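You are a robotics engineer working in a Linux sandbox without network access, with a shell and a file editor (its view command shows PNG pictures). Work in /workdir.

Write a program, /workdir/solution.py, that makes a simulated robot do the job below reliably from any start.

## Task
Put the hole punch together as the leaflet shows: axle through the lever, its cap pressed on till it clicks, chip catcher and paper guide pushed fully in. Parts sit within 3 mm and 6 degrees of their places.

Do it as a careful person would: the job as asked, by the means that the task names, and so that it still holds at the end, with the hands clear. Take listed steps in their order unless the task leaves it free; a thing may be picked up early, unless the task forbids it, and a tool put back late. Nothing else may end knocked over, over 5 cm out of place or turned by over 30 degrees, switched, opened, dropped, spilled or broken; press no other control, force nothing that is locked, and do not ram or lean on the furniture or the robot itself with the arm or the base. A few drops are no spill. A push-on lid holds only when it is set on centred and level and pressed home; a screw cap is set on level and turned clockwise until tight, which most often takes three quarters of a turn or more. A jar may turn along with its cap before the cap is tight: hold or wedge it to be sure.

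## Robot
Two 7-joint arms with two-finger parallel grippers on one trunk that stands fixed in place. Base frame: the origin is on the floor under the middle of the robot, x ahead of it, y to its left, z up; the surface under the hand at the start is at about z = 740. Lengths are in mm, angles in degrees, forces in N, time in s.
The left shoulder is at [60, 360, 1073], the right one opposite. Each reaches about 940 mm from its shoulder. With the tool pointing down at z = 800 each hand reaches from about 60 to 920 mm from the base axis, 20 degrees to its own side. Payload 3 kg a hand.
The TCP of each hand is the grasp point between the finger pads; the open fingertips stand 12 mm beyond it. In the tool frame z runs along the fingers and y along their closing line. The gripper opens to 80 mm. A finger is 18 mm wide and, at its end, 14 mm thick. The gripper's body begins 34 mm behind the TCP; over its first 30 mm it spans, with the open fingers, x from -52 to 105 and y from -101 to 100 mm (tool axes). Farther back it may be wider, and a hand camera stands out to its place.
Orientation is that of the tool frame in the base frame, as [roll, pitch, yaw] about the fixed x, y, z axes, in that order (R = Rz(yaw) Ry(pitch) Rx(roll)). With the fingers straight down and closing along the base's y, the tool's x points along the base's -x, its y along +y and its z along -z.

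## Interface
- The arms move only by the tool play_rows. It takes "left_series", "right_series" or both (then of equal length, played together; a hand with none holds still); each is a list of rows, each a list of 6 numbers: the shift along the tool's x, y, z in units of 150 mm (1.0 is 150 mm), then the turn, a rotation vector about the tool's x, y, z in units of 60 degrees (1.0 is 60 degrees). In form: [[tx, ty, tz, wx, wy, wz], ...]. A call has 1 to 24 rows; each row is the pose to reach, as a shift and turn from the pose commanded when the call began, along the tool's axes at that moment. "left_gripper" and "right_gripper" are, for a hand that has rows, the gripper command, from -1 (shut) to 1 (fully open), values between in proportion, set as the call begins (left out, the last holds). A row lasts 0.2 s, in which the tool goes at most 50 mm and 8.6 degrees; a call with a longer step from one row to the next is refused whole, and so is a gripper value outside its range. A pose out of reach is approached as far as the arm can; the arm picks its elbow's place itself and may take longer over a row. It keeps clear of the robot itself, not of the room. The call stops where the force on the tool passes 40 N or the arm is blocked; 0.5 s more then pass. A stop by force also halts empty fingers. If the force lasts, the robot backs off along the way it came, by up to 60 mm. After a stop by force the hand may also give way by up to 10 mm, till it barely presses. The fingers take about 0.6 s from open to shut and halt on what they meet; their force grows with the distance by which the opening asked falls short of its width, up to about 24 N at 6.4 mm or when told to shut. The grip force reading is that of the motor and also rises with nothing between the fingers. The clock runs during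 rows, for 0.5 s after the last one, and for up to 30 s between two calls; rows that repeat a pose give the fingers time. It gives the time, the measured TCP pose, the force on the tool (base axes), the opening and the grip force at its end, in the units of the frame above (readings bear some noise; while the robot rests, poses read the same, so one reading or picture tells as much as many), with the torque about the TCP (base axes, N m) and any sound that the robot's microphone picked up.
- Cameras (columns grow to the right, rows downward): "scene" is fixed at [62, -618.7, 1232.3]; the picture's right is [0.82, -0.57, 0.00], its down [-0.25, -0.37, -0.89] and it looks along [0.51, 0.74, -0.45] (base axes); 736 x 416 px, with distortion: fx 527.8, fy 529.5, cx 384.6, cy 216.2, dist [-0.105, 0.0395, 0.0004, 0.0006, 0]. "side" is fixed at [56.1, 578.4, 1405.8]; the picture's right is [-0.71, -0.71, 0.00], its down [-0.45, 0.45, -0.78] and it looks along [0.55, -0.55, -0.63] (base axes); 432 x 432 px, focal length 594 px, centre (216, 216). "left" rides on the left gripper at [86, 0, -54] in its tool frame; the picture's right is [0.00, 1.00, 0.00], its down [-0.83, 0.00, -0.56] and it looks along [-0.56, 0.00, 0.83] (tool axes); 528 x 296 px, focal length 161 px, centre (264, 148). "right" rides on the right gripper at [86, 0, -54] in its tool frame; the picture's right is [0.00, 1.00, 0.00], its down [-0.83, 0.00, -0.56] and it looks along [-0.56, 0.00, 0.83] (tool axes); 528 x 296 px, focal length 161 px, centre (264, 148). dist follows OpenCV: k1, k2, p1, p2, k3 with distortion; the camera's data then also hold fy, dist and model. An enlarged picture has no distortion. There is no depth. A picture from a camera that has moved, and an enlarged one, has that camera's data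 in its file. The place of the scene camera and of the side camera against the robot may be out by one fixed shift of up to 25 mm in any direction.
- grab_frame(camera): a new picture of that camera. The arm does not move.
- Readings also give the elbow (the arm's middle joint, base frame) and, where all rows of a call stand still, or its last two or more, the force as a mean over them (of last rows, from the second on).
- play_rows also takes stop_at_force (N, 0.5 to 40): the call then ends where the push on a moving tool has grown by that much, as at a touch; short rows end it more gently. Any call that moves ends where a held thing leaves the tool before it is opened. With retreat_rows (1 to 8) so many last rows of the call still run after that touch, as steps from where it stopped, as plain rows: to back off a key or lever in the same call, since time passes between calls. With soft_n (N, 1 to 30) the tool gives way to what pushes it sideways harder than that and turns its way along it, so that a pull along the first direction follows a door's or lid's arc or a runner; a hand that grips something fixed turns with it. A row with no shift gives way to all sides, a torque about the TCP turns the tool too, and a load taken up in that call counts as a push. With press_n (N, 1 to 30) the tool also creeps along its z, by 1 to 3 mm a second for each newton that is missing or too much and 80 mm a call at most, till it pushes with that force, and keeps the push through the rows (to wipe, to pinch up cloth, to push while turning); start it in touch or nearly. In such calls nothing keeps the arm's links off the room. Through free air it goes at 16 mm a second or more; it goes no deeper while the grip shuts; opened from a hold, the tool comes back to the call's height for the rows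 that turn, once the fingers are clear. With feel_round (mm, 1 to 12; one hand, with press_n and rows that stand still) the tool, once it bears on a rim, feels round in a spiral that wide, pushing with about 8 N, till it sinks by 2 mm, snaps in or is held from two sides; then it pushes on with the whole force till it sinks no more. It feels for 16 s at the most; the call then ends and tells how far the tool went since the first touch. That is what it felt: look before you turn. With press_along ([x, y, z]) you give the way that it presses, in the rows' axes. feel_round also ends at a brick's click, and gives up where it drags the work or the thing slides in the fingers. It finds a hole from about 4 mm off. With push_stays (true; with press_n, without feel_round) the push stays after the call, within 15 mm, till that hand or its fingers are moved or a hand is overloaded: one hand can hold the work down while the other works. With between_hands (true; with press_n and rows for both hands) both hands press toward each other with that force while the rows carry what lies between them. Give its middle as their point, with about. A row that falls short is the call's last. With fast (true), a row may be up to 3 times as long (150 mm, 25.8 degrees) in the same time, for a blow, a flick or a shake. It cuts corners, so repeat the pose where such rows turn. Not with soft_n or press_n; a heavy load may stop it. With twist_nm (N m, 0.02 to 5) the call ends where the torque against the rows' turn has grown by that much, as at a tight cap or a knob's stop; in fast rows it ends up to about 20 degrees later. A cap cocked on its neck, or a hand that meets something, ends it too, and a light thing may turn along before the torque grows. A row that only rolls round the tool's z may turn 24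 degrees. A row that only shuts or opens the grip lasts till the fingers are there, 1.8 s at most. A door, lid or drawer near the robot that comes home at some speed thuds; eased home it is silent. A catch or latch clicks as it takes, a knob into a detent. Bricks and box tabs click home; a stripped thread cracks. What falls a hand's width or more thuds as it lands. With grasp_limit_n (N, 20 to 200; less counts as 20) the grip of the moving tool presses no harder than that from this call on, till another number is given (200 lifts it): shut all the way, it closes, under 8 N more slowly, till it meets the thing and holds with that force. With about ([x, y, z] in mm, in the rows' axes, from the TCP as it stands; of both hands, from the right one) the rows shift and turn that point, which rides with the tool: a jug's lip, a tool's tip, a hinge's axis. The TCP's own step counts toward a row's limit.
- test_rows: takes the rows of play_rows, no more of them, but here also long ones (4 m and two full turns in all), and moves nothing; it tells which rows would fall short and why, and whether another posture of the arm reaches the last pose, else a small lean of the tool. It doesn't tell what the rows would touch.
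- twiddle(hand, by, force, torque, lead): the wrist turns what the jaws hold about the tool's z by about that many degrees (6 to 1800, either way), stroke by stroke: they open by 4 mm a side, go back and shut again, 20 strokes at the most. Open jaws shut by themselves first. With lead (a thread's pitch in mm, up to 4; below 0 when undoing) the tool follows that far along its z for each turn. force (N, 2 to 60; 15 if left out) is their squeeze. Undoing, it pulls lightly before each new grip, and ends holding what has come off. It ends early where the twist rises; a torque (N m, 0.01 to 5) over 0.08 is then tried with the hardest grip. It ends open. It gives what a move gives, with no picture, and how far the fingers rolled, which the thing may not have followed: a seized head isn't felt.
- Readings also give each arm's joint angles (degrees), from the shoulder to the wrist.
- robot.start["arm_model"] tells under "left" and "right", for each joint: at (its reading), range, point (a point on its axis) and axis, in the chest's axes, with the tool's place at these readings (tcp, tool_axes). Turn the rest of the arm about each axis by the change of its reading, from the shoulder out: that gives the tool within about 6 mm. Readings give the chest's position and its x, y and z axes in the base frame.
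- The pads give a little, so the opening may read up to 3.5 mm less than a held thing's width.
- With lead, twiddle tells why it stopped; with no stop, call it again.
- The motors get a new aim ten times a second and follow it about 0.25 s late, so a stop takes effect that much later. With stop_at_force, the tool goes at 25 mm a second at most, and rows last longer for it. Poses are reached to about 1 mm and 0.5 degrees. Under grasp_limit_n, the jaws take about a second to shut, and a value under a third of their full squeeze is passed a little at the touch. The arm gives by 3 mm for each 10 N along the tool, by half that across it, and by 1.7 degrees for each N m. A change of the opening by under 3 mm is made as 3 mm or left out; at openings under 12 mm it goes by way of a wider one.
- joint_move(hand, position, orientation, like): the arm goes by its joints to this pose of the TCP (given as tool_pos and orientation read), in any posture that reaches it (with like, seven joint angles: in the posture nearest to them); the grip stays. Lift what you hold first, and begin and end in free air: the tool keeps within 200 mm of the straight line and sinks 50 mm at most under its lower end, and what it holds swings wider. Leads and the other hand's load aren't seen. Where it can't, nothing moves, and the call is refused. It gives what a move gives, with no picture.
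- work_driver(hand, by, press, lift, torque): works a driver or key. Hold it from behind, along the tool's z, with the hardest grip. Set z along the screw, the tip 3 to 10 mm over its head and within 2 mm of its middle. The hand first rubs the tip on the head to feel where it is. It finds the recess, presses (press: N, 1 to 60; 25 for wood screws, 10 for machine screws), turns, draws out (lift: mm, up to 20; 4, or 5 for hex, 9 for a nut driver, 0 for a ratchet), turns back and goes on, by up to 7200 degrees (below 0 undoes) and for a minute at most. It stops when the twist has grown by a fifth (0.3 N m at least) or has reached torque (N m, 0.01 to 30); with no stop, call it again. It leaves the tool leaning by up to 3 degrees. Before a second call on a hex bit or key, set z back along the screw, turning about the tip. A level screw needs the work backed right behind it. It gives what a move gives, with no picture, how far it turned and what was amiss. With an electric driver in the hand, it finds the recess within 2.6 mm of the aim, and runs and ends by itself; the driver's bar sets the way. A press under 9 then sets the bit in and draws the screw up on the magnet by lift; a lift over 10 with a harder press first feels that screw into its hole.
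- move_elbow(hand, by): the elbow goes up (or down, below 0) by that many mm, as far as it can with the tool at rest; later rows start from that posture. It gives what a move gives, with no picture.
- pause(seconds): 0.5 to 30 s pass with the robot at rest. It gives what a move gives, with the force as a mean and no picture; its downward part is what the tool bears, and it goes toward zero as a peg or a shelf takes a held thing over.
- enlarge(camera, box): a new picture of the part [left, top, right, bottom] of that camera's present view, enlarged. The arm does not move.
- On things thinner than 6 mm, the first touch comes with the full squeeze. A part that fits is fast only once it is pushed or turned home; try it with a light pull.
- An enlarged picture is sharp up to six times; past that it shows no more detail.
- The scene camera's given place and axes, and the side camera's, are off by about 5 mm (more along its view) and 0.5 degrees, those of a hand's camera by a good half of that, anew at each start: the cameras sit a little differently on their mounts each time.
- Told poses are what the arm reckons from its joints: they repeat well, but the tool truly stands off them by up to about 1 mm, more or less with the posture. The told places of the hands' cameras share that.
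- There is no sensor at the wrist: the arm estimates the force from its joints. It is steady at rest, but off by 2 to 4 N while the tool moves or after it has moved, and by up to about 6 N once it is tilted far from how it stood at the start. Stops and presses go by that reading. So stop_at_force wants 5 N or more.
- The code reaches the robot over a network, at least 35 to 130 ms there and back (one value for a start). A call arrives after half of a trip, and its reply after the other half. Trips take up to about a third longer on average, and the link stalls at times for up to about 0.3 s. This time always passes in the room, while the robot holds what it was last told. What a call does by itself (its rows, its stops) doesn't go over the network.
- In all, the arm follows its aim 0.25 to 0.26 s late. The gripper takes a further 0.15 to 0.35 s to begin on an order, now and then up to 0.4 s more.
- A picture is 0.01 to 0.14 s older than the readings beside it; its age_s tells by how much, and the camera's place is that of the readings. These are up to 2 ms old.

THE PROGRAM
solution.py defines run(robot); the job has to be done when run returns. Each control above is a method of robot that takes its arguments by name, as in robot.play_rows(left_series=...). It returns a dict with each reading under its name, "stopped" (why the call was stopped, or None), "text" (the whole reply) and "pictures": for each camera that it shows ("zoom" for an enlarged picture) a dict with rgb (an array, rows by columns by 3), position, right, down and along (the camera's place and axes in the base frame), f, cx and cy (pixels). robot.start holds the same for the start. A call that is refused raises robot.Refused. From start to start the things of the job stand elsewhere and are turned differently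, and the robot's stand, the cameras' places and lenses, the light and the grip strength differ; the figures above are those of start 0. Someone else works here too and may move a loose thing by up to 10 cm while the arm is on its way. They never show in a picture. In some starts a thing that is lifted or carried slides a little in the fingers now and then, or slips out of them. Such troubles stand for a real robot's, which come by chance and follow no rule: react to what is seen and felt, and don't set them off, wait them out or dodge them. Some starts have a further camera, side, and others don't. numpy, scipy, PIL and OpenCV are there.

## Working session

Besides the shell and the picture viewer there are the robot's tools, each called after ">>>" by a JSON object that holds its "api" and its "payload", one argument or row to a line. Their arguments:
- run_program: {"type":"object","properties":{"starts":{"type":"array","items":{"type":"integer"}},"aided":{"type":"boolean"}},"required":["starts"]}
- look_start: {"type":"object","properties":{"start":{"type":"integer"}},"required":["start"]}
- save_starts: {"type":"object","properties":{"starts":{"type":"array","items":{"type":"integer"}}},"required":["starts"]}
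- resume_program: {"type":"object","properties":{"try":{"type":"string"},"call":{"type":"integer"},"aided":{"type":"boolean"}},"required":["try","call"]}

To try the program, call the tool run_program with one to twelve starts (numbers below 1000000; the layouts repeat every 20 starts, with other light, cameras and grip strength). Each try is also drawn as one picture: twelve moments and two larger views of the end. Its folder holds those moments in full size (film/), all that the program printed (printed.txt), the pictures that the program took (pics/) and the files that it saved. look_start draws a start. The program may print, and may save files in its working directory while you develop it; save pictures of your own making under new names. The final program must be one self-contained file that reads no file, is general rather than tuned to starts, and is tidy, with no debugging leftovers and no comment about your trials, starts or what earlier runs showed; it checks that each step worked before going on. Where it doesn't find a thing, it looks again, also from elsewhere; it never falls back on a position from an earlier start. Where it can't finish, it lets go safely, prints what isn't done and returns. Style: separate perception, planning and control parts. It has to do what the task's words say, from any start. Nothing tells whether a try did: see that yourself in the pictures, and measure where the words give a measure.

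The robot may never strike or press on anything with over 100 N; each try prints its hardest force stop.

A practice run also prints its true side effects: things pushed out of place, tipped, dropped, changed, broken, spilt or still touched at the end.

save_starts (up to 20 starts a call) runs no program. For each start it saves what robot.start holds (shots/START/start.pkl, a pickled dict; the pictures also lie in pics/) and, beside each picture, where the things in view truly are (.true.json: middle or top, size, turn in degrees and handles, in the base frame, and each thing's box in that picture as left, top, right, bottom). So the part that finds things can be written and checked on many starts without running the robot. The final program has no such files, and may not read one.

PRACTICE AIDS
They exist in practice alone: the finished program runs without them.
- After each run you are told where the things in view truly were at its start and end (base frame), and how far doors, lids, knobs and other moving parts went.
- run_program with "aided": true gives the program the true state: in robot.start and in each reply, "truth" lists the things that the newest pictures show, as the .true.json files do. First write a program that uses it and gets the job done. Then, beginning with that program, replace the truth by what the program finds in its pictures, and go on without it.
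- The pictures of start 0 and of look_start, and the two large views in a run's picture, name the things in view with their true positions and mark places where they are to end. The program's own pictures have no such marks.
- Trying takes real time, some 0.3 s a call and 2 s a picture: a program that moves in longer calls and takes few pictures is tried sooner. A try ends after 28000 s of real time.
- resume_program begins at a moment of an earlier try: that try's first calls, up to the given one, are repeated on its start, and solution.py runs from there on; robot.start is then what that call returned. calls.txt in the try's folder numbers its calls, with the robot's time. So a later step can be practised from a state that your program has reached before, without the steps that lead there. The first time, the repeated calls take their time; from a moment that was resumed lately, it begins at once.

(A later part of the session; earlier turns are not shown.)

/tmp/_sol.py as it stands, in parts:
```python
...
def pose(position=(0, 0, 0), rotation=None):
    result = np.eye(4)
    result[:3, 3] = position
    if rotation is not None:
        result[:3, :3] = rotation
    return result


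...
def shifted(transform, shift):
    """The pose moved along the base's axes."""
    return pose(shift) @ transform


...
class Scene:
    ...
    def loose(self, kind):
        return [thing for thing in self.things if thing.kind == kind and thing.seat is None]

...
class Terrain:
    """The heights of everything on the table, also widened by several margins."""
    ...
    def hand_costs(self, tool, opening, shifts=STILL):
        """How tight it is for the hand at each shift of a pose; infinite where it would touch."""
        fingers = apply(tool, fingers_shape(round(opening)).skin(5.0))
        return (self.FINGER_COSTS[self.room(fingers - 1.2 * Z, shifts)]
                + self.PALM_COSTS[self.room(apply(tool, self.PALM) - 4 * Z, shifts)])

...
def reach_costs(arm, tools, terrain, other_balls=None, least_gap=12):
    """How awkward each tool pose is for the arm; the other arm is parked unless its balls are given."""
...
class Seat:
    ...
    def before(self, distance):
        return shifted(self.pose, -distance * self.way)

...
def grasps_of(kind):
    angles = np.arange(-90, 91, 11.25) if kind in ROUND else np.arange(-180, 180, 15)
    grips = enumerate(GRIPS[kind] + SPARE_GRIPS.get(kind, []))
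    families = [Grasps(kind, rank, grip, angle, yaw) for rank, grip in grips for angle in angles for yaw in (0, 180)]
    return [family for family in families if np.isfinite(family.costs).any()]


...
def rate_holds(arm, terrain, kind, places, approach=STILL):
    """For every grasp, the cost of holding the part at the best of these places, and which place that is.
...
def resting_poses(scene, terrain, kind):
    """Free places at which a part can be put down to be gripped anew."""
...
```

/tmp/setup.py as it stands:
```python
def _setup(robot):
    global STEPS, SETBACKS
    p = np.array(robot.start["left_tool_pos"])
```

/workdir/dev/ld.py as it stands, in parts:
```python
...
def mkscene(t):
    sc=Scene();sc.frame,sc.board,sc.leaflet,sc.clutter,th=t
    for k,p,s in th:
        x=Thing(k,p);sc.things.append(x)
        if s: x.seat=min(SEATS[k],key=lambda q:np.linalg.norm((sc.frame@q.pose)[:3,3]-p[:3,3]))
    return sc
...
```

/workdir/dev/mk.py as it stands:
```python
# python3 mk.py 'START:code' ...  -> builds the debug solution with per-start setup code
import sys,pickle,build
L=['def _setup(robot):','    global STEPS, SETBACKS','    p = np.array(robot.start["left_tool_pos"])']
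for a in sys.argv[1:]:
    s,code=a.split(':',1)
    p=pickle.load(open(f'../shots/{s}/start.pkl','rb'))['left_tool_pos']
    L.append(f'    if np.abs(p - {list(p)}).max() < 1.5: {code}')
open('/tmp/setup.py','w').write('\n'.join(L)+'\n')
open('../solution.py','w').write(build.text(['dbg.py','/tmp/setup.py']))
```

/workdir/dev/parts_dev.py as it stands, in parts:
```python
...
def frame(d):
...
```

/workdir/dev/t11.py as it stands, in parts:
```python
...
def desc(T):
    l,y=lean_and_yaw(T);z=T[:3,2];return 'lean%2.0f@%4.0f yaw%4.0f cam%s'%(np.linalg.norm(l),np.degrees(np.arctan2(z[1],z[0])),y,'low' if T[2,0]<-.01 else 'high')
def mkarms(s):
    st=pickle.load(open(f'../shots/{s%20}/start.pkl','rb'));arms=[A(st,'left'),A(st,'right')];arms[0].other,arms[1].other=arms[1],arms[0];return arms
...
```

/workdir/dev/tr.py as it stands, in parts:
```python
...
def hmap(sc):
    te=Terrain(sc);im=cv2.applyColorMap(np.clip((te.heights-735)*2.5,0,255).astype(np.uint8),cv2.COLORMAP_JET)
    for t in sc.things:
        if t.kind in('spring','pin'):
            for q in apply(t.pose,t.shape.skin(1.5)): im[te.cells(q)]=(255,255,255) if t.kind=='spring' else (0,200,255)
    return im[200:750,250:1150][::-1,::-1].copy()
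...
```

```bash
cd /workdir/dev; cat src/24_search.py; cat src/36_routes.py
```

```text
# ======================================================================================================================
# Perception: finding things
# ======================================================================================================================

TINTS = {"lever": "red", "pin": "gold", "cap": "black", "spring": "steel", "axle": "grey", "catcher": "grey", "guide": "grey"}
ROLLS = {"lever": (0, 180), "catcher": (0, -90, 90), "guide": (0, -90, 90)}
RADII = {"spring": 6, "cap": 5, "pin": 14}
IN_HAND, SLIP, ASKEW = np.array([(2, 0.5, 2, 1.5, 5, 1.5), (6, 0, 6, 0, 12, 0), (0, 1, 0, 5, 0, 3)])
EVIDENCE = operator.attrgetter("evidence")
RESTS = {"axle": pose((104.5, -101.3, 18.3)) @ turn(Z, -90), "cap": pose((-21, -263, 13.9)) @ turn(Z, 90)}


class TopView:
    """A view laid out flat on a horizontal plane, with x along its columns and y along its rows."""

    def __init__(self, view, low, high, level, cell=1.0):
        self.view, self.level, self.cell = view, level, cell
        x, y = np.meshgrid(np.arange(low[0], high[0], cell), np.arange(low[1], high[1], cell))
        self.points = np.dstack([x, y, np.full(x.shape, level)])
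        self.pixels = view.project(self.points)
        self.valid = view.holds(self.pixels, 6)
        self.wanted = np.ones(x.shape, bool)
        self.rgb = sample(view.smooth, self.pixels)

    def mask(self, name):
        return (tint(name, self.rgb / self.view.grey) & self.valid).astype(np.float32)

    def cover(self, solids, border=2):
        """Takes the cells that these solids hide out of the search."""
        hidden = np.zeros(self.valid.shape, np.uint8)
        for shape, place in solids:
            for rings in shape.rings:
                corners, eye = apply(place, np.vstack(rings)), self.view.camera[:3, 3]
                flat = eye + (corners - eye) * (eye[2] - self.level) / np.maximum(eye[2] - corners[:, 2:], 10)
                cells = (flat - self.points[0, 0])[:, :2] / self.cell
                cv2.fillConvexPoly(hidden, cv2.convexHull(cells.astype(np.int32)), 1)
        self.valid = self.valid & ~cv2.dilate(hidden, np.ones((2 * border + 1,) * 2)).astype(bool)

    def peaks(self, scores, count, apart):
        """The cells with the highest scores, each well away from the better ones."""
        scores = np.where(self.valid & self.wanted, scores, 0).astype(np.float32)
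        for _ in range(count):
            cell = np.unravel_index(scores.argmax(), scores.shape)
            if scores[cell] <= 0:
                return
            yield cell
            cv2.circle(scores, cell[::-1], apart, 0, -1)

    def match(self, shape, posture, colour, count):
        """The places of its middle, and the headings, at which a shape's outline and colour fit best."""
        eye = shape.middle + 5000 * posture[2, :3]
        points, tangents = shape.edge_points(eye), apply(posture, shape.tangents)
        seen = (np.abs(tangents[:, 2]) < 0.5) & ~shape.hides(points, eye)
        spots = apply(posture, points[seen] - shape.middle) @ (1, 1j, 0) / 2
        doubled = -(tangents[seen, :2] @ (1, 1j)) ** 2
        field = edge_field(sample((self.view.matte if shape.shiny else self.view).smooth, self.pixels))
        field = field * self.valid * cv2.dilate(self.mask(colour), np.ones((5, 5)))
        field = cv2.GaussianBlur(np.dstack([field.real, field.imag]), (0, 0), 1.3)[::2, ::2]
        half, headings, scores = int(shape.extent / 2) + 2, np.arange(0, 360, 4), []
        for spin in np.exp(1j * np.radians(headings)):
            kernel = np.zeros((2 * half + 1,) * 2, np.complex64)
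            cells = np.round(spots * spin)
            kernel[cells.imag.astype(int) + half, cells.real.astype(int) + half] = doubled * spin ** 2
            scores.append(cv2.filter2D(field[..., 0], -1, kernel.real, borderType=cv2.BORDER_CONSTANT)
                          + cv2.filter2D(field[..., 1], -1, kernel.imag, borderType=cv2.BORDER_CONSTANT))
        best = np.kron(np.max(scores, axis=0), np.ones((2, 2)))[:self.valid.shape[0], :self.valid.shape[1]]
        return [(self.points[i, j], headings[np.argmax([s[i // 2, j // 2] for s in scores])])
                for i, j in self.peaks(best, count, 40)]

    def centroid(self, weights, spot, radius):
        weights = weights * (np.linalg.norm(self.points - spot, axis=2) < radius)
        return np.tensordot(weights, self.points) / weights.sum() if weights.any() else spot

    def blobs(self, weights, size, count, least):
        """The middles of the strongest blobs."""
        density = cv2.GaussianBlur((weights * self.valid).astype(np.float32), (0, 0), size / 4)
        return [self.points[cell] for cell in self.peaks(density - least, count, int(size))]


def postures_of(kind):
    """The rotations in which a small round part may rest."""
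    lying = [turn(Z, heading) for heading in range(0, 180 if kind == "spring" else 360, 10 if kind == "pin" else 15)]
    return lying + [UPRIGHT] + [inverse(UPRIGHT)] * (kind != "spring")


def guesses(kind, top, roll):
    """Rough places of a kind of part: where its middle is seen, and the rotations worth trying there."""
    mask = top.mask(TINTS[kind])
    if kind == "pin":
        spots = [top.centroid(mask, spot, radius) for spot in top.blobs(mask, 30, 2, 0.15) for radius in (42, 22)]
    elif kind == "cap":
        spots = top.blobs(mask - 1.5 * cv2.blur(mask, (45, 45)), 22, 2, 0.2)
    elif kind == "spring":
        shade = top.rgb.mean(axis=2) / top.view.grey.mean()
        spots = top.blobs(np.minimum(np.abs(cv2.GaussianBlur(shade, (0, 0), 2.0) - shade), 0.25) * mask, 20, 4, 0.025)
    else:
        return [(spot, [turn(Z, heading + more) @ turn(X, roll) for more in (-1.5, 0, 1.5, 178.5, 180, 181.5)])
                for spot, heading in top.match(SHAPES[kind], turn(X, roll), TINTS[kind], 2)]
    return [(spot, postures_of(kind)) for spot in spots]


def rest_along(scene, kind, eye, spot, rotation, tipping):
    """The resting pose of a part whose middle lies on the ray from the eye through the spot."""
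    shape, middle = SHAPES[kind], spot
    for _ in range(2):
        place = pose(middle) @ rotation @ pose(-shape.middle)
        if kind == "pin" and rotation[2, 0] > 0.9:
            place = shifted(place, (scene.board[2, 3] - place[2, 3]) * Z)
        else:
            place = scene.settle(kind, place, tipping)
        settled = apply(place, shape.middle)
        middle = eye + (spot - eye) * (settled[2] - eye[2]) / (spot[2] - eye[2])
    return shifted(place, middle - settled)


def slide_onto(view, kind, place, radius):
    """Moves a pose across the view to where the picture bears it out best; also returns the evidence."""
    outline = Outline(view, SHAPES[kind], inverse(view.camera) @ place)
    evidence, _, shift = outline.slide(radius, TINTS.get(kind))
    return shifted(place, view.camera[:3, :2] @ shift / outline.scale), evidence


def appraise(views, kind, place):
    """A part at this pose, with the evidence for it in the views and the share of its outline that they bear out."""
    outlines = [Outline(view, SHAPES[kind], inverse(view.camera) @ place) for view in views]
    evidence, shares = np.array([outline.slide(1.0, TINTS.get(kind))[:2] for outline in outlines]).T
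    lengths = [outline.lengths.sum() for outline in outlines]
    thing = Thing(kind, levelled(kind, place))
    thing.evidence, thing.share = evidence.sum(), shares @ lengths / max(sum(lengths), 30)
    return thing


def closer_fit(views, kind, place, spreads=(3, 3, 2, 3, 3, 4)):
    body = Body(SHAPES[kind], place, spreads)
    return appraise(refine(views, [body], (3, 2, 1.5, 1, 0.7), views[0].station), kind, body.pose)


def identify(scene, kind, views, spot, rotations, radius):
    """The best fit of a resting part round a spot of the first view."""
    view, shape, eye = views[0], SHAPES[kind], views[0].camera[:3, 3]
    tries = []
    for rotation, tipping in itertools.product(rotations, (24,) if kind in SMALL else (24, 0)):
        place, evidence = slide_onto(view, kind, rest_along(scene, kind, eye, spot, rotation, tipping), radius)
        tries.append((place, rotation, evidence + sum(slide_onto(other, kind, place, 3)[1] for other in views[1:])))
    found = []
    for (place, rotation, _), tipping in itertools.product(sorted(tries, key=lambda item: -item[2])[:3], (24, 0)):
        place = rest_along(scene, kind, eye, apply(place, shape.middle), rotation, tipping)
        found.append(closer_fit(views, kind, slide_onto(view, kind, place, 4)[0], (3, 3, 0.7, 2, 2, 6)))
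    return max(found, key=EVIDENCE)


def right_way_round(views, place, expected):
    """The cap's pose or that pose end for end, going by where its dark hole is seen, or else by the expected pose."""
    rings = np.multiply.outer((2.5, 6.8), [(0, np.cos(t), np.sin(t)) for t in np.arange(16) * np.pi / 8])

    def evidence(option):
        total = 0.02 * option[:3, 0] @ expected[:3, 0]
        for view in views:
            pixels = view.project(apply(slide_onto(view, "cap", option, 2.5)[0], rings))
            inner, outer = np.log(sample(view.smooth.mean(axis=2), pixels) + 2)
            eye = view.camera[:3, 3]
            facing = option[:3, 0] @ unit(option[:3, 3] - eye)
            if facing > 0.25 and not hidden(option[None, :3, 3], eye, view.blockers, SHAPES["cap"])[0]:
                total += facing * np.clip(np.percentile(outer, 25) - np.median(inner) - 0.45, -0.45, 0.6)
        return total

    return max(place, end_for_end("cap", place), key=evidence)


def recognise(scene, thing, views):
    """The best fit of a part in close views: near the pose that it is thought to have, or at rest in another."""
    kind, views = thing.kind, sorted(views, key=lambda view: view.camera[2, 2])
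    body, middle = Body(thing.shape, thing.pose, None), pose(thing.shape.middle)
    body.search(views, (4.5, 4.5, 3, 0, 0, 3), np.full(6, 1.5), 1.5)
    found = [closer_fit(views, kind, body.pose)]

    def shake(limits, steps):
        body.pose = max(found, key=EVIDENCE).pose
        poses = np.array([body.pose @ middle @ nudge(six) @ inverse(middle) for six in grid(limits, steps)])
        return [closer_fit(views, kind, place) for place, _ in body.choose(views, poses, 1.5)]

    if kind in SMALL:
        found.append(identify(scene, kind, views, thing.middle, postures_of(kind), 8))
    else:
        found += shake((36, 4.5, 3, 0, 0, 2), (1.5, 1.5, 3, 1, 1, 1))
        best = max(found, key=EVIDENCE)
        heading = flattened(shifted(best.pose, -best.pose[:3, 3]), 0)
        rotations = [heading @ turn(Z, more) @ turn(X, roll) for more in (0, 180) for roll in ROLLS.get(kind, (0,))]
        found.append(identify(scene, kind, views, best.middle, rotations, 8))
        for _ in range(0 if kind in ROUND else 2):
            found += shake((0, 4.5, 6, 20, 10, 0), (1, 1.5, 1.5, 5, 1.25, 1))
    best = max(found, key=EVIDENCE)
    if kind == "cap":
        best.pose = right_way_round(views, best.pose, thing.pose)
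    return best


def grip_guesses(kind, load, expected, views, slip, askew):
    """Poses in the hand, with their spreads, that are worth a closer fit; the first view is that hand's own.

    The part may have slid and swung between the pads by `slip` times the usual, and a large one may sit askew.
    """
    freedom = np.array([1, 1, 1, 1, 0.15 if kind == "cap" else 1, 1])
    swing = 80 / max(np.linalg.norm(apply(expected, load.shape.corners), axis=1).max(), 20)
    bodies = [Body(load.shape, expected, None, load.hand) for _ in range(1 + (askew and kind not in SMALL))]
    for body in bodies[1:]:
        body.search(views[:1], ASKEW, np.full(6, 0.5), 0.8)
    for body in bodies:
        found = body.search(views, SLIP * freedom * slip, (1.2, 1, 1.2, 1, swing, 1), 1.2, 0.05 / load.shape.trust ** 0.6)
        for place, _ in found[:1 if kind in SMALL else 3]:
            yield place, IN_HAND * freedom * min(slip, 1)


def top_view(scene, view, low, high, level):
    """A top view in which what is known to stand on the table is left out of the search."""
    top = TopView(view, low, high, level)
    on_frame = int(level > scene.frame[2, 3] + 20)
    top.cover(scene.solids()[on_frame:-1] + scene.surroundings()[1:])
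    return top


def find_parts(scene, views):
    """Replaces the scene's loose parts by those that the views show best."""
    before = [thing for thing in scene.things if thing.seat is None]
    scene.things = [thing for thing in scene.things if thing.seat is not None]
    for view in views:
        view.blockers = list(view.blockers) + scene.solids()
    tops = []
    for view in views:
        eye, middle = view.camera[:3, 3], scene.board[:3, 3]
        top = top_view(scene, view, (middle[0] - 390, eye[1] - 330), (middle[0] + 200, eye[1] + 330), middle[2] + 6)
        top.wanted = (top.points[..., 1] - middle[1]) * np.sign(eye[1] - middle[1]) > -25
        tops.append(top)
    for kind in KIT:
        add_parts(scene, kind, tops, CHANCE, [thing.pose for thing in before if thing.kind == kind])
        for top in tops:
            top.cover([(thing.shape, thing.pose) for thing in scene.loose(kind)])


def add_parts(scene, kind, tops, least_share, likely=()):
    """Looks for a kind of part in top views and at its likely poses, and keeps as many of the best finds as the kit has."""
    wanted, found = KIT[kind] - len(scene.fitted(kind)), scene.loose(kind)
    likely = [*likely, scene.board @ RESTS[kind]] if kind in RESTS else likely
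    for top, place in itertools.product(tops, likely if wanted else ()):
        found.append(appraise([top.view], kind, slide_onto(top.view, kind, place, 4)[0]))
        found[-1].evidence *= 1.5
    for roll in ROLLS.get(kind, (0,)) if wanted else ():
        if not (roll and found and max(found, key=EVIDENCE).share > 0.35):
            found += [identify(scene, kind, [top.view], *guess, RADII.get(kind, 18))
                      for top in tops for guess in guesses(kind, top, roll)]
    scene.things = [thing for thing in scene.things if thing not in found]
    for thing in sorted(found, key=EVIDENCE, reverse=True):
        others = [other for other in scene.things + scene.mistakes if other.kind == kind]
        plausible = thing.share > least_share and not any(map(thing.overlaps, others)) and scene.has_room_for(thing)
        if plausible and len(scene.loose(kind)) < wanted:
            scene.things.append(thing)


def hiding_places(scene, last_seen):
    """Spots to search when a part is not seen from above: on and round the frame, then all over the table."""
    near = apply(scene.frame, [(110, 25, 0), (110, -25, 0), (-25, 10, 21), (-25, -10, 21), (20, 95, 0), (20, -95, 0)])
    far = apply(scene.board, [(x, y, 0) for x in (-110, 70, -290) for y in (0, -180, 180, -360, 360)])
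    return [spot for spots in (near, far) for spot in sorted(spots, key=lambda spot: np.linalg.norm(spot - last_seen))]


def blue_spot(views, height):
    """Roughly where the frame is, going by its colour."""
    spots = []
    for view in views:
        eye = view.camera[:3, 3]
        top = TopView(view, eye[:2] - (350, 600), eye[:2] + 600, height + 35, 5.0)
        spots += [(cv2.GaussianBlur(top.mask("blue"), (0, 0), 10), top)]
    density, top = max(spots, key=lambda item: item[0].max())
    cell = np.unravel_index(density.argmax(), density.shape)
    return top.points[cell] - 35 * Z if density[cell] > 0.2 else None


def find_frame(scene, views, spot):
    """The frame's pose: where it was last seen, or round a rough place with any heading; None if it is at neither."""
    def closer(place, bonus):
        body, seen = Body(SHAPES["frame"], place, (5, 5, 0.5, 0.1, 0.1, 3)), [copy.copy(view) for view in views]
        for view in seen:
            view.blockers = view.blockers + [(thing.shape, place @ thing.seat.pose) for thing in scene.things if thing.seat]
        body.search(seen, (6, 6, 0, 0, 0, 4), (1.5, 1.5, 1, 1, 1, 1), 1.5)
        return body.share(refine(seen, [body], (3, 2, 1.5, 1))) + bonus, body.pose

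    fits = [(0.22, None)] + ([] if scene.frame is None else [closer(scene.frame, 0.1)])
    if spot is not None:
        bodies = [Body(SHAPES["frame"], pose(spot) @ turn(Z, yaw), None) for yaw in range(-180, 180, 12)]
        best = max(bodies, key=lambda body: body.search(views, (45, 45, 0, 0, 0, 4), (5, 5, 1, 1, 1, 4), 4)[0][1])
        fits.append(closer(best.pose, 0))
    return max(fits, key=lambda fit: fit[0])[1]


def find_board(views, frame):
    """The pose of the board on which the frame stands."""
    body = Body(SHAPES["board"], flattened(frame, frame[2, 3]), (3, 3, 0.05, 0.02, 0.02, 1))
    body.search(views, (70, 70, 0, 0, 0, 6), (5, 5, 1, 1, 1, 1.5), 4)
    refine(views, [body], (6, 4, 2, 1.5))
    return flattened(body.pose, frame[2, 3])


def ring_contrast(view, inner, outer, places):
    """For each pose, how much brighter the picture is at the inner points than at the outer ones."""
    brightness, total = cv2.GaussianBlur(np.log(view.smooth.mean(axis=2) + 10), (0, 0), 0.8), 0
    pixels = [view.project(np.einsum("nij,mj->nmi", places[:, :3, :3], ring) + places[:, None, :3, 3]) for ring in (inner, outer)]
    step = sample(brightness, pixels[0]) - sample(brightness, pixels[1])
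    return (np.clip(step, -0.3, 0.3) * view.holds(pixels[0]) * view.holds(pixels[1])).sum(axis=1)


def find_leaflet(scene, views):
    """The pose of the bright card behind the board, if there is one."""
    shape = SHAPES["leaflet"]
    inward = np.cross(shape.tangents, shape.planes[0, 4, :3])
    inward *= np.sign(np.sum(inward * (shape.points.mean(axis=0) - shape.points), axis=1))[:, None]
    place = scene.board @ pose((220, 0, -BOARD_THICKNESS))
    for width, steps in ((10, (8, 12, 3)), (3, (1.5, 2, 0.5))):
        grid = itertools.product(np.arange(-11, 12) * steps[0], np.arange(-12, 13) * steps[1], np.arange(-5, 6) * steps[2])
        places = np.array([place @ pose((x, y, 0)) @ turn(Z, yaw) for x, y, yaw in grid])
        contrast = sum(ring_contrast(view, shape.points + width * inward, shape.points - width * inward, places) for view in views)
        place = places[contrast.argmax()]
    return place if contrast.max() > 5 else None


def find_clutter(scene, views):
    """Points on the heap of cloth beside the board, taken to rise steeply from its rim."""
    points = [np.zeros((0, 3))]
    for view in views:
        eye = view.camera[:3, 3]
        top = TopView(view, eye[:2] - (350, 500), eye[:2] + 500, scene.table, 5.0)
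        heap = cv2.morphologyEx(top.mask("teal").astype(np.uint8), cv2.MORPH_CLOSE, np.ones((3, 3)))
        inside = cv2.distanceTransform(cv2.morphologyEx(heap, cv2.MORPH_OPEN, np.ones((5, 5))), cv2.DIST_L2, 3) * top.cell
        chosen = (inside > 0) & (np.sign(top.points[..., 1] - scene.board[1, 3]) == np.sign(eye[1] - scene.board[1, 3]))
        points.append(top.points[chosen] + np.outer(np.minimum(1.5 * inside[chosen], 150), Z))
    return np.vstack(points)


# ======================================================================================================================
# Planning: viewpoints, pushes and routes
# ======================================================================================================================

WRIST = np.array([0, 0, -215, 1.0])
WALL_OPENING = 50


def plan_views(arm, terrain, focus, subjects, blockers, taken, way, distances):
    """The tool poses from which the arm's camera sees the subjects from a new direction, the best first.

    A subject is a shape, its pose, and how far beyond its edge nearest to the focus the others count. `taken` are
    earlier camera places; a direction counts little as new where it differs along the way only.
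    """
    tools = []
    for yaw, elevation, distance in itertools.product(range(0, 360, 20), (20, 35, 50, 65, 82), distances):
        tool = hand_pose((0, 0, 0), yaw, 48 - elevation)
        tools.append(shifted(tool, focus - apply(tool @ MOUNT, distance * unit((0, -0.14, 1)))))
    tools = np.array(tools)
    wrists, other_wrist = tools[:, :3] @ WRIST, arm.other.tool[:3] @ WRIST
    crossing = np.maximum(1 - arm.side * (wrists[:, 1] - other_wrist[1]) / 200, 0)
    for least_gap in (55, 35, 15):
        costs = 0.6 * reach_costs(arm, tools, terrain, arm.other.balls(), least_gap) + crossing ** 2
        if np.isfinite(costs).sum() >= 8:
            break
    for i in np.flatnonzero(np.isfinite(costs)):
        eye = apply(tools[i], MOUNT[:3, 3])
        costs[i] += terrain.hand_costs(shifted(tools[i], -15 * Z), arm.opening)[0]
        costs[i] += 0.6 * np.log(np.linalg.norm(eye - focus))
        for old in taken:
            sights = (np.array([eye, old]) - focus) @ (np.eye(3) - 0.8 * np.outer(way, way))
            costs[i] -= 0.8 * np.log(0.06 + np.sin(np.radians(angle_between(*sights))) ** 2)
        for subject in subjects if np.isfinite(costs[i]) else ():
            costs[i] -= np.log(0.01 + visibility(eye, focus, terrain, blockers, *subject))
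    return tools[costs.argsort()[:np.isfinite(costs).sum()]]


def visibility(eye, focus, terrain, blockers, shape, place, radius):
    """The share of a shape's edges near the focus that is seen from the eye."""
    apart = np.linalg.norm(apply(place, shape.points) - focus, axis=1)
    near = np.flatnonzero(apart < apart.min() + radius)
    near, local = near[::len(near) // 90 + 1], apply(inverse(place), eye)
    points = shape.edge_points(local, near)
    placed = apply(place, points)
    seen = ~(shape.hides(points, local) | hidden(placed, eye, blockers, shape) | terrain.heap_hides(placed, eye))
    return np.mean(seen * np.linalg.norm(np.cross(shape.tangents[near], unit(points - local)), axis=1))


def plan_touch(arm, terrain, point, direction, opening, other_balls):
    """The tool pose whose fingertips bear on a point of an upright face, pushing along a level direction."""
    heading = np.degrees(np.arctan2(direction[1], direction[0]))
    tools = []
    for tilt, side, rise in itertools.product((20, 30, 40, 50, 60), (1, -1), (0, 3)):
        tool = hand_pose((0, 0, 0), heading + 90 - 90 * side, side * tilt)
        tools.append(shifted(tool, point + rise * Z - apply(tool, (-9 * side, 0, 12))))
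    costs = reach_costs(arm, np.array(tools), terrain, other_balls) + np.tile([0, 0.3], len(tools) // 2)
    costs += [terrain.hand_costs(shifted(tool, -4 * direction), opening)[0] for tool in tools]
    return tools[costs.argmin()] if np.isfinite(costs.min()) else None


def roomiest_shift(scene, arms, thing):
    """The shift of the frame, away from a part beside it, after which the part can be gripped best; or None."""
    frame, offset = scene.frame, apply(inverse(scene.frame), thing.middle)[:2]
    away = frame[:3, :2] @ (np.clip(offset, (-75, -61), (75, 61)) - offset)
    own_costs, options = np.array([family.costs for family in grasps_of(thing.kind)]), []
    for distance in (42, 32, 24, 18, 14, 10, -10) if 0 < np.linalg.norm(away) < 70 else ():
        scene.move_frame(shifted(frame, distance * unit(away)))
        if gap(scene.frame, scene.first_frame)[0] < 45 and all(other.seat or scene.has_room_for(other) for other in scene.things):
            terrain, origins = Terrain(scene, [thing]), equivalents(thing.kind, thing.pose)
            cost = min((own_costs + rate_holds(arm, terrain, thing.kind, origins)[0]).min() for arm in arms)
            options += [(cost + abs(distance) / 100, distance * unit(away))] * int(distance > 0 or np.isfinite(cost))
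    scene.move_frame(frame)
    return min(options, key=lambda option: option[0])[1] if options else None


def plan_drag(scene, arms, thing):
    """The arm, the tool pose on the frame's back wall and the shift that make room round a part; or None."""
    shift, terrain = roomiest_shift(scene, arms, thing), Terrain(scene)
    tools = np.array([scene.frame @ hand_pose((57.5, 0, 68), yaw, tilt) for yaw in (-90, 90) for tilt in (-15, 0, 15)])
    costs = np.array([reach_costs(arm, tools, terrain) for arm in arms])
    costs += [terrain.hand_costs(tool, WALL_OPENING)[0] for tool in tools]
    arm, tool = np.unravel_index(costs.argmin(), costs.shape)
    return (arms[arm], tools[tool], shift) if shift is not None and np.isfinite(costs.min()) else None


def joint_route(arm, angles, target):
    """Poses that lead to the target by way of an even turn of all joints to these angles."""
    stops = [arm.tool, *arm.kinematics.forward(np.linspace(arm.angles, angles, 9)[1:-1])[0], target]
    return [step for start, end in zip(stops, stops[1:]) for step in between(start, end)]


def plan_route(arm, terrain, target, margin=25):
    """Poses that lead to the target: up, across at the least height that is clear, and down; None if there are none.

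    The way keeps the margin from the other arm, or as much as its ends do, if need be by a bend to the arm's side.
    """
    goal = arm.kinematics.postures(target[None])[0][0]
    margin = min(margin, arm_gaps(arm, np.array([arm.angles, goal]), arm.other.balls(), terrain).min() - 3)
    (lean, yaw), (last_lean, last_yaw) = lean_and_yaw(arm.tool), lean_and_yaw(target)
    swung = [lean_and_yaw(tool)[1] for tool in arm.kinematics.forward(np.linspace(arm.angles, goal, 12))[0]]
    last_yaw += 360 * round((np.unwrap([yaw] + swung, period=360)[-1] - last_yaw) / 360)
    start, end = arm.tool[:3, 3], target[:3, 3]
    outline = [terrain.PALM, fingers_shape(round(arm.opening)).skin(5.0)]
    outline = np.vstack(outline + ([apply(arm.load.pose, arm.load.shape.skin(7.0))] if arm.load else []))
    heights = np.arange(min(start[2], end[2]), 1250, 20)
    for bend, height in sorted(itertools.product((0, 70, 160), heights), key=sum):
        first, last = (np.r_[point[:2], max(point[2], height)] for point in (start, end))
        steps = max((np.linalg.norm(end - start) + np.pi * bend) / (34 if arm.load else 45),
                    (abs(last_yaw - yaw) + np.linalg.norm(last_lean - lean)) / 7)
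        way = [pose(first + t * (last - first) + np.sin(np.pi * t) * bend * arm.side * Y)
               @ nudge(np.r_[0, 0, 0, lean + t * (last_lean - lean)]) @ hand_pose((0, 0, 0), yaw + t * (last_yaw - yaw))
               for t in np.linspace(0, 1, int(steps) + 2)]
        if any(terrain.room(apply(tool, outline) - 10 * Z)[0] < len(terrain.MARGINS) for tool in way):
            continue
        poses = between(arm.tool, way[0], 30) + way[1:] + between(way[-1], target, 30)
        angles, reached = arm.kinematics.solve(np.array(poses), np.linspace(arm.angles, goal, len(poses)), 25)
        stretched = angles[:, 3].min() < min(arm.angles[3], goal[3], 38) - 3
        if reached.mean() > 0.85 and not stretched and arm_gaps(arm, angles, arm.other.balls(), terrain).min() > margin:
            return poses
    return None
```

```bash
cd /workdir/dev; export OMP_NUM_THREADS=1 OPENBLAS_NUM_THREADS=1; python3 mk.py >/dev/null; cat t11.py lib.py | head -80; ls /workdir/runs/ | tail -12; W=180 ./tf 026_start146 600 900 | head -60
```

```text
from ld import *
import time,sys
class A:
    def __init__(s,st,h):
        s.hand=h;s.side=1 if h=='left' else -1;s.kinematics=Kinematics(st,h);s.load=None;s.opening=30;s.shunned=[]
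        s.tool=hand_pose((430,s.side*440,1100),-s.side*25,-15);s.parked=s.angles=s.kinematics.postures(s.tool[None])[0][0]
def desc(T):
    l,y=lean_and_yaw(T);z=T[:3,2];return 'lean%2.0f@%4.0f yaw%4.0f cam%s'%(np.linalg.norm(l),np.degrees(np.arctan2(z[1],z[0])),y,'low' if T[2,0]<-.01 else 'high')
def mkarms(s):
    st=pickle.load(open(f'../shots/{s%20}/start.pkl','rb'));arms=[A(st,'left'),A(st,'right')];arms[0].other,arms[1].other=arms[1],arms[0];return arms
def load(s):
    sc=Scene();sc.frame,sc.board,sc.leaflet,sc.clutter,th=pickle.load(open(f'scene{s}.pkl','rb'));sc.things=[Thing(*t) for t in th]
    return sc,mkarms(s)
def legs(sc,arms,th):
    kind=th.kind;seats=[q for q in SEATS[kind] if not any(q is t.seat for t in sc.fitted(kind))]
    th.pose=sc.snap(kind,th.pose)
    for leg in range(3):
        t0=time.time();p=plan_transfer(sc,arms,th,seats)
        if p is None: print(kind,'NO PLAN',th.middle-sc.frame[:3,3],th.pose[:3,0]);break
        if p.goal is None:
            print('   pinch w %.1f'%p.width,p.grasp[:3,3],p.grasp[:3,1],'roll %.0f'%np.degrees(np.arcsin((p.origin@p.grasp)[2,1])));sc.things.remove(th);p.arm.load=Body(th.shape,inverse(p.grasp),None,p.arm.hand);p.arm.opening=p.width;p.goal=plan_rest(sc,p.arm,kind)@inverse(p.grasp);p.arm.load=None;sc.things.append(th)
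        print('%-7s %-5s %.1f'%(kind,p.arm.hand,p.cost),np.round(th.middle-sc.frame[:3,3]),'ax%.1f'%th.pose[2,0],'|',desc(p.origin@p.grasp),'|',desc(p.goal@p.grasp),'| g',p.grasp[:3,3],'short %d'%p.short if p.seat else 'STAGE %s'%np.round(p.goal[:3,3]),'%.0fs'%(time.time()-t0))
        th.pose=p.goal
        if p.seat: break
    th.seat=(p.seat if p and p.seat else seats[0]);sc.move_frame(sc.frame)
if __name__=='__main__':
  for s in map(int,sys.argv[1:]):
    sc,arms=load(s);print('==',s,sc.frame[:3,3])
    for kind in 'spring spring pin pin lever axle cap catcher guide'.split():
        if sc.loose(kind): legs(sc,arms,sc.loose(kind)[0])
import build,json,glob,pickle
open('/tmp/_sol.py','w').write(build.text())
exec(compile(build.text(),'/tmp/_sol.py','exec'))
from mont import mont
np.set_printoptions(precision=2,suppress=True,linewidth=170)
def loadview(f,hand=None):
    c=json.load(open(f[:-4]+'.json'));c['rgb']=cv2.imread(f)[:,:,::-1].copy()
    return View(c,pose(c['position'],Rotation.from_matrix(np.column_stack([c['right'],c['down'],c['along']])).as_matrix()),hand)
def draw(items,scale=2,gain=1.0,reach=3):
    out={}
    for v,sh,rel in items:
        if id(v) not in out: out[id(v)]=cv2.resize(np.clip(v.rgb[:,:,::-1]*gain,0,255).astype(np.uint8),None,fx=scale,fy=scale,interpolation=cv2.INTER_CUBIC)
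        s=Sighting(v,sh,rel,reach)
        for p,o,w in zip(s.pixels,s.offsets,s.strengths):
            q=(p+.5)*scale-.5
            cv2.circle(out[id(v)],(int(q[0]*8),int(q[1]*8)),8,(0,255,0) if abs(o)<1.2 and w>0.1 else (255,0,255),-1,cv2.LINE_AA,3)
    return list(out.values())
025_start138
025_start154
026_start145
026_start146
026_start147
026_start149
026_start151
026_start152
026_start153
026_start158
027_start146
028_start146
[606|1838] measure dframe [-0.39 -0.75 0.5 -0.05 0.05 0.1] dload [1.11 -0.02 -1.57 0.03 -0.04 -0.07] part [58.44 91.61 79.69 0. 1. 0.] 0.28
[610|1842] shut right 0.0 30.5
[614|1849] touch right [751 59 834] lean30@96 yaw96 [-2. -0.7 1.4] q[14 64 22 61 12 48 -81] d[8 -9 4] gap 104
[615|1851] call left {'stop_at_force': 17} stopped: None [] [733. 228.2 835.1] F [0.1 1.3 -0.8] Fo [-1.9 -0.8 1.4] w 16.7
[616|1860] call left {'stop_at_force': 30} stopped: stopped in row 24 ['heard: snap'] [735.2 222.5 835.1] F [-0.5 1.2 -0.1] Fo [-0.3 -3.1 1.] w 16.7
[620|1870] MISS right [-1.55 -2.29 0.52 0.03 0.1 -0.1] [0.3 0.5 0.7] q[-12 -23 3 136 -7 79 -32] d[1 0 -1] gap 560
[625|1880] examine cap short 0.2 share 0.48 [0.21 0. 0. 0. 0. 0.]
[632|1897] inspect catcher True [465.51 92.62 752.89] axis [0.06 -1. 0.02] share 0.40
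[632|1902] plan catcher None
[632|1902] SETBACK the catcher cannot be gripped
[651|1937] survey [685.43 143.59 747.98 0. 0. 5.96] guide[521 388 762] 0.51
[658|1957] examine cap short 0.2 share 0.46 [0.21 0. 0. 0. 0. 0.]
[676|1986] survey [685.52 143.47 747.98 0. 0. 6.] guide[521 388 762] 0.45
[681|2006] SETBACK the catcher is not on its seat
[681|2006] examine catcher short 0.0 share 0.00 [45.83 0.45 0.01 -0.37 -0.02 -0.67]
[687|2023] search_at [662.18 130.68 768.98] []
[693|2041] search_at [660.08 150.57 768.98] []
[694|2046] MISS left [1.49 -0.8 1.95 0.03 -0.3 -0.1] [1. 0.9 0.] q[-11 -24 2 137 -7 79 -32] d[0 0 0] gap 543
[700|2060] search_at [715.86 50.88 747.98] []
[707|2084] search_at [695.91 239.83 747.98] []
[713|2108] search_at [798.01 129.94 747.98] []
[718|2124] search_at [792.76 179.66 747.98] []
[724|2139] search_at [539.86 135.42 747.98] []
[729|2155] search_at [359.86 135.25 747.98] []
[735|2172] search_at [540.03 -44.58 747.98] []
[741|2191] search_at [360.03 -44.75 747.98] []
[748|2209] search_at [539.69 315.42 747.98] []
[753|2223] search_at [359.69 315.25 747.98] []
[758|2237] search_at [719.86 135.59 747.98] [(array([797.97, 265.9 , 756.6]), np.float64(0.33), 58)]
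[763|2252] inspect catcher False [810.16 288.43 746.13] axis [-0.11 -0.99 0.] share 0.03
[771|2274] search_at [720.03 -44.41 747.98] []
[777|2297] search_at [540.2 -224.58 747.98] []
[782|2317] search_at [360.2 -224.75 747.98] [(array([252.93, -189.59, 755.11]), np.float64(0.26), 20)]
[787|2333] inspect catcher False [250.69 -193.74 759.33] axis [-0. -1. 0.02] share 0.08
[794|2355] search_at [719.69 315.59 747.98] []
[800|2378] search_at [720.2 -224.41 747.98] []
[806|2401] search_at [539.52 495.42 747.98] []
[811|2420] search_at [359.52 495.25 747.98] []
[816|2436] search_at [719.52 495.59 747.98] []
[816|2436] SETBACK no catcher is to be found
[835|2471] survey [685.47 143.6 747.98 0. 0. 5.93] catcher[465 92 753] 0.43 guide[522 388 762] 0.48
[842|2492] examine cap short 0.1 share 0.47 [0.14 0. 0. 0. 0. 0.]
[848|2505] inspect catcher True [465.5 92.57 752.86] axis [0.06 -1. 0.01] share 0.42
[848|2510] plan catcher None
[848|2510] SETBACK the catcher cannot be gripped
```

```bash
cd /workdir/dev; export OMP_NUM_THREADS=1 OPENBLAS_NUM_THREADS=1; cat > t50.py <<'E'
from tr import *
sc=mkscene(rl('026_start146','p632')[0]);arms=mkarms(6)
th=sc.loose('catcher')[0];print(th.pose,sc.frame,sc.board)
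te=Terrain(sc,[th]);kind='catcher'
own=np.array([f.costs for f in grasps_of(kind)])
for arm in arms:
    t=rate_holds(arm,te,kind,[th.pose])[0]+own
    print(arm.hand,'take',t.min(),np.isfinite(t).any(axis=1).sum())
    for i in np.argsort(t.min(axis=1))[:12]: 
        f=grasps_of(kind)[i];print('   ',i,f.spare,'%.1f'%t[i].min(),desc(th.pose@f.tool))
seat=SEATS[kind][0];arm=arms[1]
for short in (45,22.5,0):
    goals=[sc.frame@seat.before(short)]
    approach = np.outer(np.arange(0, seat.stages[0] - short + 15, 16), -sc.frame[:3, :3] @ seat.way)
    t=rate_holds(arm,te,kind,goals,approach)[0]+own
    print('short',short,t.min())
    for i in np.argsort(t.min(axis=1))[:6]: 
        f=grasps_of(kind)[i];print('   ',i,f.spare,'%.1f'%t[i].min(),desc(goals[0]@f.tool))
for p in resting_poses(sc,te,kind): print(p[:3,3],p[:3,0])
cv2.imwrite('/tmp/m.png',hmap(sc))
E
python3 t50.py; sed -n 1,170p src/12_parts.py | grep -n -A22 "def catcher"
```

```text
[[  0.06   1.     0.   461.53]
 [ -1.     0.06   0.02 157.79]
 [  0.02  -0.     1.   739.22]
 [  0.     0.     0.     1.  ]] [[  0.99  -0.1    0.   685.07]
 [  0.1    0.99   0.   143.44]
 [  0.     0.     1.   747.98]
 [  0.     0.     0.     1.  ]] [[  1.    -0.     0.   649.86]
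 [  0.     1.     0.   135.53]
 [  0.     0.     1.   747.98]
 [  0.     0.     0.     1.  ]]
left take 0.5519705718909952 47
    11 False 0.6 lean14@  94 yaw -87 camhigh
    13 False 0.6 lean29@  94 yaw -87 camhigh
    9 False 0.7 lean 1@ -91 yaw -87 camlow
    15 False 0.8 lean44@  94 yaw -87 camhigh
    14 False 1.2 lean29@  94 yaw  93 camlow
    12 False 1.4 lean14@  94 yaw  93 camlow
    49 True 1.5 lean14@  94 yaw -87 camhigh
    10 False 1.5 lean 1@ -91 yaw  93 camhigh
    47 True 1.5 lean 1@ -91 yaw -87 camlow
    8 False 1.7 lean16@ -87 yaw  93 camhigh
    7 False 1.7 lean16@ -87 yaw -87 camlow
    72 True 1.8 lean15@-173 yaw   3 camhigh
right take 0.5408720170711431 47
    10 False 0.5 lean 1@ -91 yaw  93 camhigh
    8 False 0.6 lean16@ -87 yaw  93 camhigh
    6 False 0.6 lean31@ -87 yaw  94 camhigh
    12 False 1.1 lean14@  94 yaw  93 camlow
    48 True 1.2 lean 1@ -91 yaw  93 camhigh
    11 False 1.2 lean14@  94 yaw -87 camhigh
    5 False 1.3 lean46@ -87 yaw  94 camhigh
    15 False 1.4 lean44@  94 yaw -87 camhigh
    46 True 1.5 lean16@ -87 yaw  93 camhigh
    9 False 1.5 lean 1@ -91 yaw -87 camlow
    7 False 1.5 lean16@ -87 yaw -87 camlow
    74 True 1.8 lean 1@ -91 yaw   3 camhigh
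short 45 inf
    0 False inf lean 0@   0 yaw  96 camhigh
    1 False inf lean 0@ -84 yaw -84 camhigh
    2 False inf lean165@ -84 yaw -84 camlow
    3 False inf lean165@ -84 yaw  96 camhigh
    4 False inf lean150@ -84 yaw -84 camlow
    5 False inf lean45@ -84 yaw  96 camhigh
short 22.5 inf
    0 False inf lean 0@   0 yaw  96 camhigh
    1 False inf lean 0@ -84 yaw -84 camhigh
    2 False inf lean165@ -84 yaw -84 camlow
    3 False inf lean165@ -84 yaw  96 camhigh
    4 False inf lean150@ -84 yaw -84 camlow
    5 False inf lean45@ -84 yaw  96 camhigh
short 0 inf
    0 False inf lean 0@   0 yaw  96 camhigh
    1 False inf lean 0@ -84 yaw -84 camhigh
    2 False inf lean165@ -84 yaw -84 camlow
    3 False inf lean165@ -84 yaw  96 camhigh
    4 False inf lean150@ -84 yaw -84 camlow
    5 False inf lean45@ -84 yaw  96 camhigh
[354.5   66.   740.48] [1. 0. 0.]
[373.68  19.68 740.48] [0.71 0.71 0.  ]
[420.     0.5  740.48] [0. 1. 0.]
[466.32  19.68 740.48] [-0.71  0.71  0.  ]
[485.5   66.   740.48] [-1.  0.  0.]
[466.32 112.32 740.48] [-0.71 -0.71  0.  ]
[420.   131.5  740.48] [-0. -1.  0.]
[373.68 112.32 740.48] [ 0.71 -0.71  0.  ]
[354.5  156.   740.48] [1. 0. 0.]
[373.68 109.68 740.48] [0.71 0.71 0.  ]
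[420.    90.5  740.48] [0. 1. 0.]
[466.32 109.68 740.48] [-0.71  0.71  0.  ]
[485.5  156.   740.48] [-1.  0.  0.]
[466.32 202.32 740.48] [-0.71 -0.71  0.  ]
[420.   221.5  740.48] [-0. -1.  0.]
[373.68 202.32 740.48] [ 0.71 -0.71  0.  ]
[354.5  -24.   740.48] [1. 0. 0.]
[373.68 -70.32 740.48] [0.71 0.71 0.  ]
[420.   -89.5  740.48] [0. 1. 0.]
[466.32 -70.32 740.48] [-0.71  0.71  0.  ]
[485.5  -24.   740.48] [-1.  0.  0.]
[466.32  22.32 740.48] [-0.71 -0.71  0.  ]
[420.    41.5  740.48] [-0. -1.  0.]
[373.68  22.32 740.48] [ 0.71 -0.71  0.  ]
68:def catcher_shape():
69-    shape = Shape(2.5)
70-    shape.loft(section(0, 12.5, 2, 9), section(4, 15.3, 0, 11))
71-    shape.box((4, 5.5), (-15.3, 15.3), (0, 11))
72-    shape.box((5.5, 112.2), (-13.3, 13.3), (0, 2))
73-    shape.box((112.2, 115.2), (-15.3, 15.3), (0, 11))
74-    for side in (-1, 1):
75-        shape.box((5.5, 112.2), (side * 13.3, side * 15.3), (0, 11))
76-    shape.box((115.2, 131), (-15, 15), (-0.5, 25.7))
77-    return shape.finish()
78-
79-
80-def guide_shape():
81-    shape = Shape(2.5)
82-    shape.loft(section(0, 4.2, 2, 9), section(4.7, 6.55, 0, 10.8))
83-    shape.box((4.7, 131), (-6.55, 6.55), (0, 10.8))
84-    shape.box((131, 143.8), (-10.7, 10.7), (-0.5, 27.6))
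85-    return shape.finish()
86-
87-
88-def bushings_shape(shape):
89-    for y in (-19.3, -66.5):
90-        shape.round((-100, y, 0), (-100, y, 20), 9, edges=False)
```

```bash
cd /workdir/dev; sed -n 86,170p src/12_parts.py; cat >> t50.py <<'E'
goal=sc.frame@seat.before(45)
for i in (10,8,6,12,14,9,11):
    f=grasps_of(kind)[i];T=goal@f.tool
    print(i,desc(T),reach_costs(arm,T[None],te))
    for d in (0,16,32,48,64,80,96):
        print('   ',d,[ '%.1f'%te.hand_costs(shifted(T,-d*sc.frame[:3,1]),w,f.shifts[np.isfinite(f.costs)]@goal[:3,:3].T).min() for w in (30.4,41.4)],end='')
    print()
E
python3 t50.py | tail -14
```

```text
def bushings_shape(shape):
    for y in (-19.3, -66.5):
        shape.round((-100, y, 0), (-100, y, 20), 9, edges=False)
    return shape


def board_shape():
    """The kit's board with its pegs, bushings and rests."""
    shape = bushings_shape(Shape(6.0))
    shape.box((-130, 130), (-290, 290), (-BOARD_THICKNESS, 0))
    for y in (28.5, 76):
        shape.round((-100, y, 0), (-100, y, 7.5), 3, edges=False)
    shape.box((20, 101), (176, 186.5), (0, 7.5), edges=False)
    for y in (-129.5, -209.5):
        for x, height in (((96, 100), 19), ((100, 109), 14.3), ((109, 113), 19)):
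            shape.box(x, (y - 7, y + 7), (0, height), edges=False)
    shape.box((-33.5, -6.5), (-261.3, -247.6), (0, 5), edges=False)
    for x in (-33.5, -10.5):
        shape.box((x, x + 4), (-261.3, -247.6), (5, 8), edges=False)
    return shape.finish()


def leaflet_shape():
    """The leaning card, with its origin at the middle of its foot."""
    shape = Shape(12.0)
    shape.loft(section(0, 211, 0, 262, 0) + np.outer((0, 0, 151, 151), X), section(190, 211, 0, 262), edges=False)
    shape.outline(shape.rings[0][0] + 4 * Z)
    return shape.finish()


def patch_shape():
    """A piece of the ground, for planning views of it."""
    shape = Shape(8.0)
    for radius in (12, 28):
        shape.circle((0, 0, 3), Z, radius)
    return shape.finish()


@functools.cache
def fingers_shape(opening):
    shape = Shape()
    for side in (-1, 1):
        shape.box((-9, 9), side * (opening / 2 + np.array([0, 14])), (-7, 12), edges=False)
        shape.box((-11, 11), side * (opening / 2 + np.array([5, 27])), (-34, -7), edges=False)
    return shape.finish()


def palm_shape():
    """The gripper's body and the wrist, in the tool's frame."""
    shape = Shape()
    shape.box((-20, 20), (-102, 102), (-60, -34), edges=False)
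    shape.box((-20, 28), (-102, 102), (-110, -60), edges=False)
    shape.box((-52, -20), (-18, 18), (-86, -47), edges=False)
    shape.round((0, 0, -110), (0, 0, -265), 46, 60, edges=False)
    return shape.finish()


def camera_shape():
    shape = Shape()
    shape.box((76, 110), (-12, 12), (-82, -48), edges=False)
    shape.box((28, 90), (-8, 8), (-100, -74), edges=False)
    return shape.finish()


BOARD_THICKNESS = 8.0

SHAPES = {
    "board": board_shape(),
    "bushings": bushings_shape(Shape()).finish(),
    "leaflet": leaflet_shape(),
    "patch": patch_shape(),
    "palm": palm_shape(),
    "camera": camera_shape(),
    "frame": frame_shape(),
    "spring": spring_shape(),
    "pin": headed_rod_shape(2.85, 47.7, 7.85, 9.6, 0.3, 1.5),
    "lever": lever_shape(),
    "axle": headed_rod_shape(3.9, 149.4, 8.95, 15.8, 1.0, 2.0),
    "cap": cap_shape(),
    "catcher": catcher_shape(),
    "guide": guide_shape(),
}

10 lean 0@  96 yaw  96 camhigh [0.]
    0 ['0.2', '0.2']    16 ['0.5', '1.1']    32 ['0.8', 'inf']    48 ['0.0', '0.0']    64 ['0.0', '0.0']    80 ['0.0', '0.0']    96 ['0.8', '0.8']
8 lean15@ -84 yaw  96 camhigh [0.04]
    0 ['inf', 'inf']    16 ['0.5', 'inf']    32 ['0.8', 'inf']    48 ['0.0', '0.0']    64 ['0.0', '0.0']    80 ['0.0', '0.0']    96 ['inf', 'inf']
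6 lean30@ -84 yaw  96 camhigh [inf]
    0 ['inf', 'inf']    16 ['inf', 'inf']    32 ['0.5', 'inf']    48 ['0.2', '0.2']    64 ['0.0', '0.0']    80 ['0.0', '0.0']    96 ['0.2', '0.2']
12 lean15@  96 yaw  96 camlow [0.05]
    0 ['0.0', '0.0']    16 ['0.2', '0.2']    32 ['0.8', 'inf']    48 ['0.0', '0.0']    64 ['0.0', '0.0']    80 ['0.0', '0.0']    96 ['0.2', '0.2']
14 lean30@  96 yaw  96 camlow [0.21]
    0 ['0.2', '0.2']    16 ['0.2', '0.2']    32 ['0.8', 'inf']    48 ['0.0', '0.0']    64 ['0.0', '0.0']    80 ['0.0', '0.0']    96 ['0.0', '0.0']
9 lean 0@ -84 yaw -84 camhigh [0.74]
    0 ['inf', 'inf']    16 ['inf', 'inf']    32 ['inf', 'inf']    48 ['0.2', '0.2']    64 ['0.0', '0.0']    80 ['0.0', '0.0']    96 ['0.8', '0.8']
11 lean15@  96 yaw -84 camhigh [0.17]
    0 ['0.5', '0.5']    16 ['0.5', '0.5']    32 ['0.8', 'inf']    48 ['0.0', '0.0']    64 ['0.0', '0.0']    80 ['0.0', '0.0']    96 ['0.2', '0.2']
```

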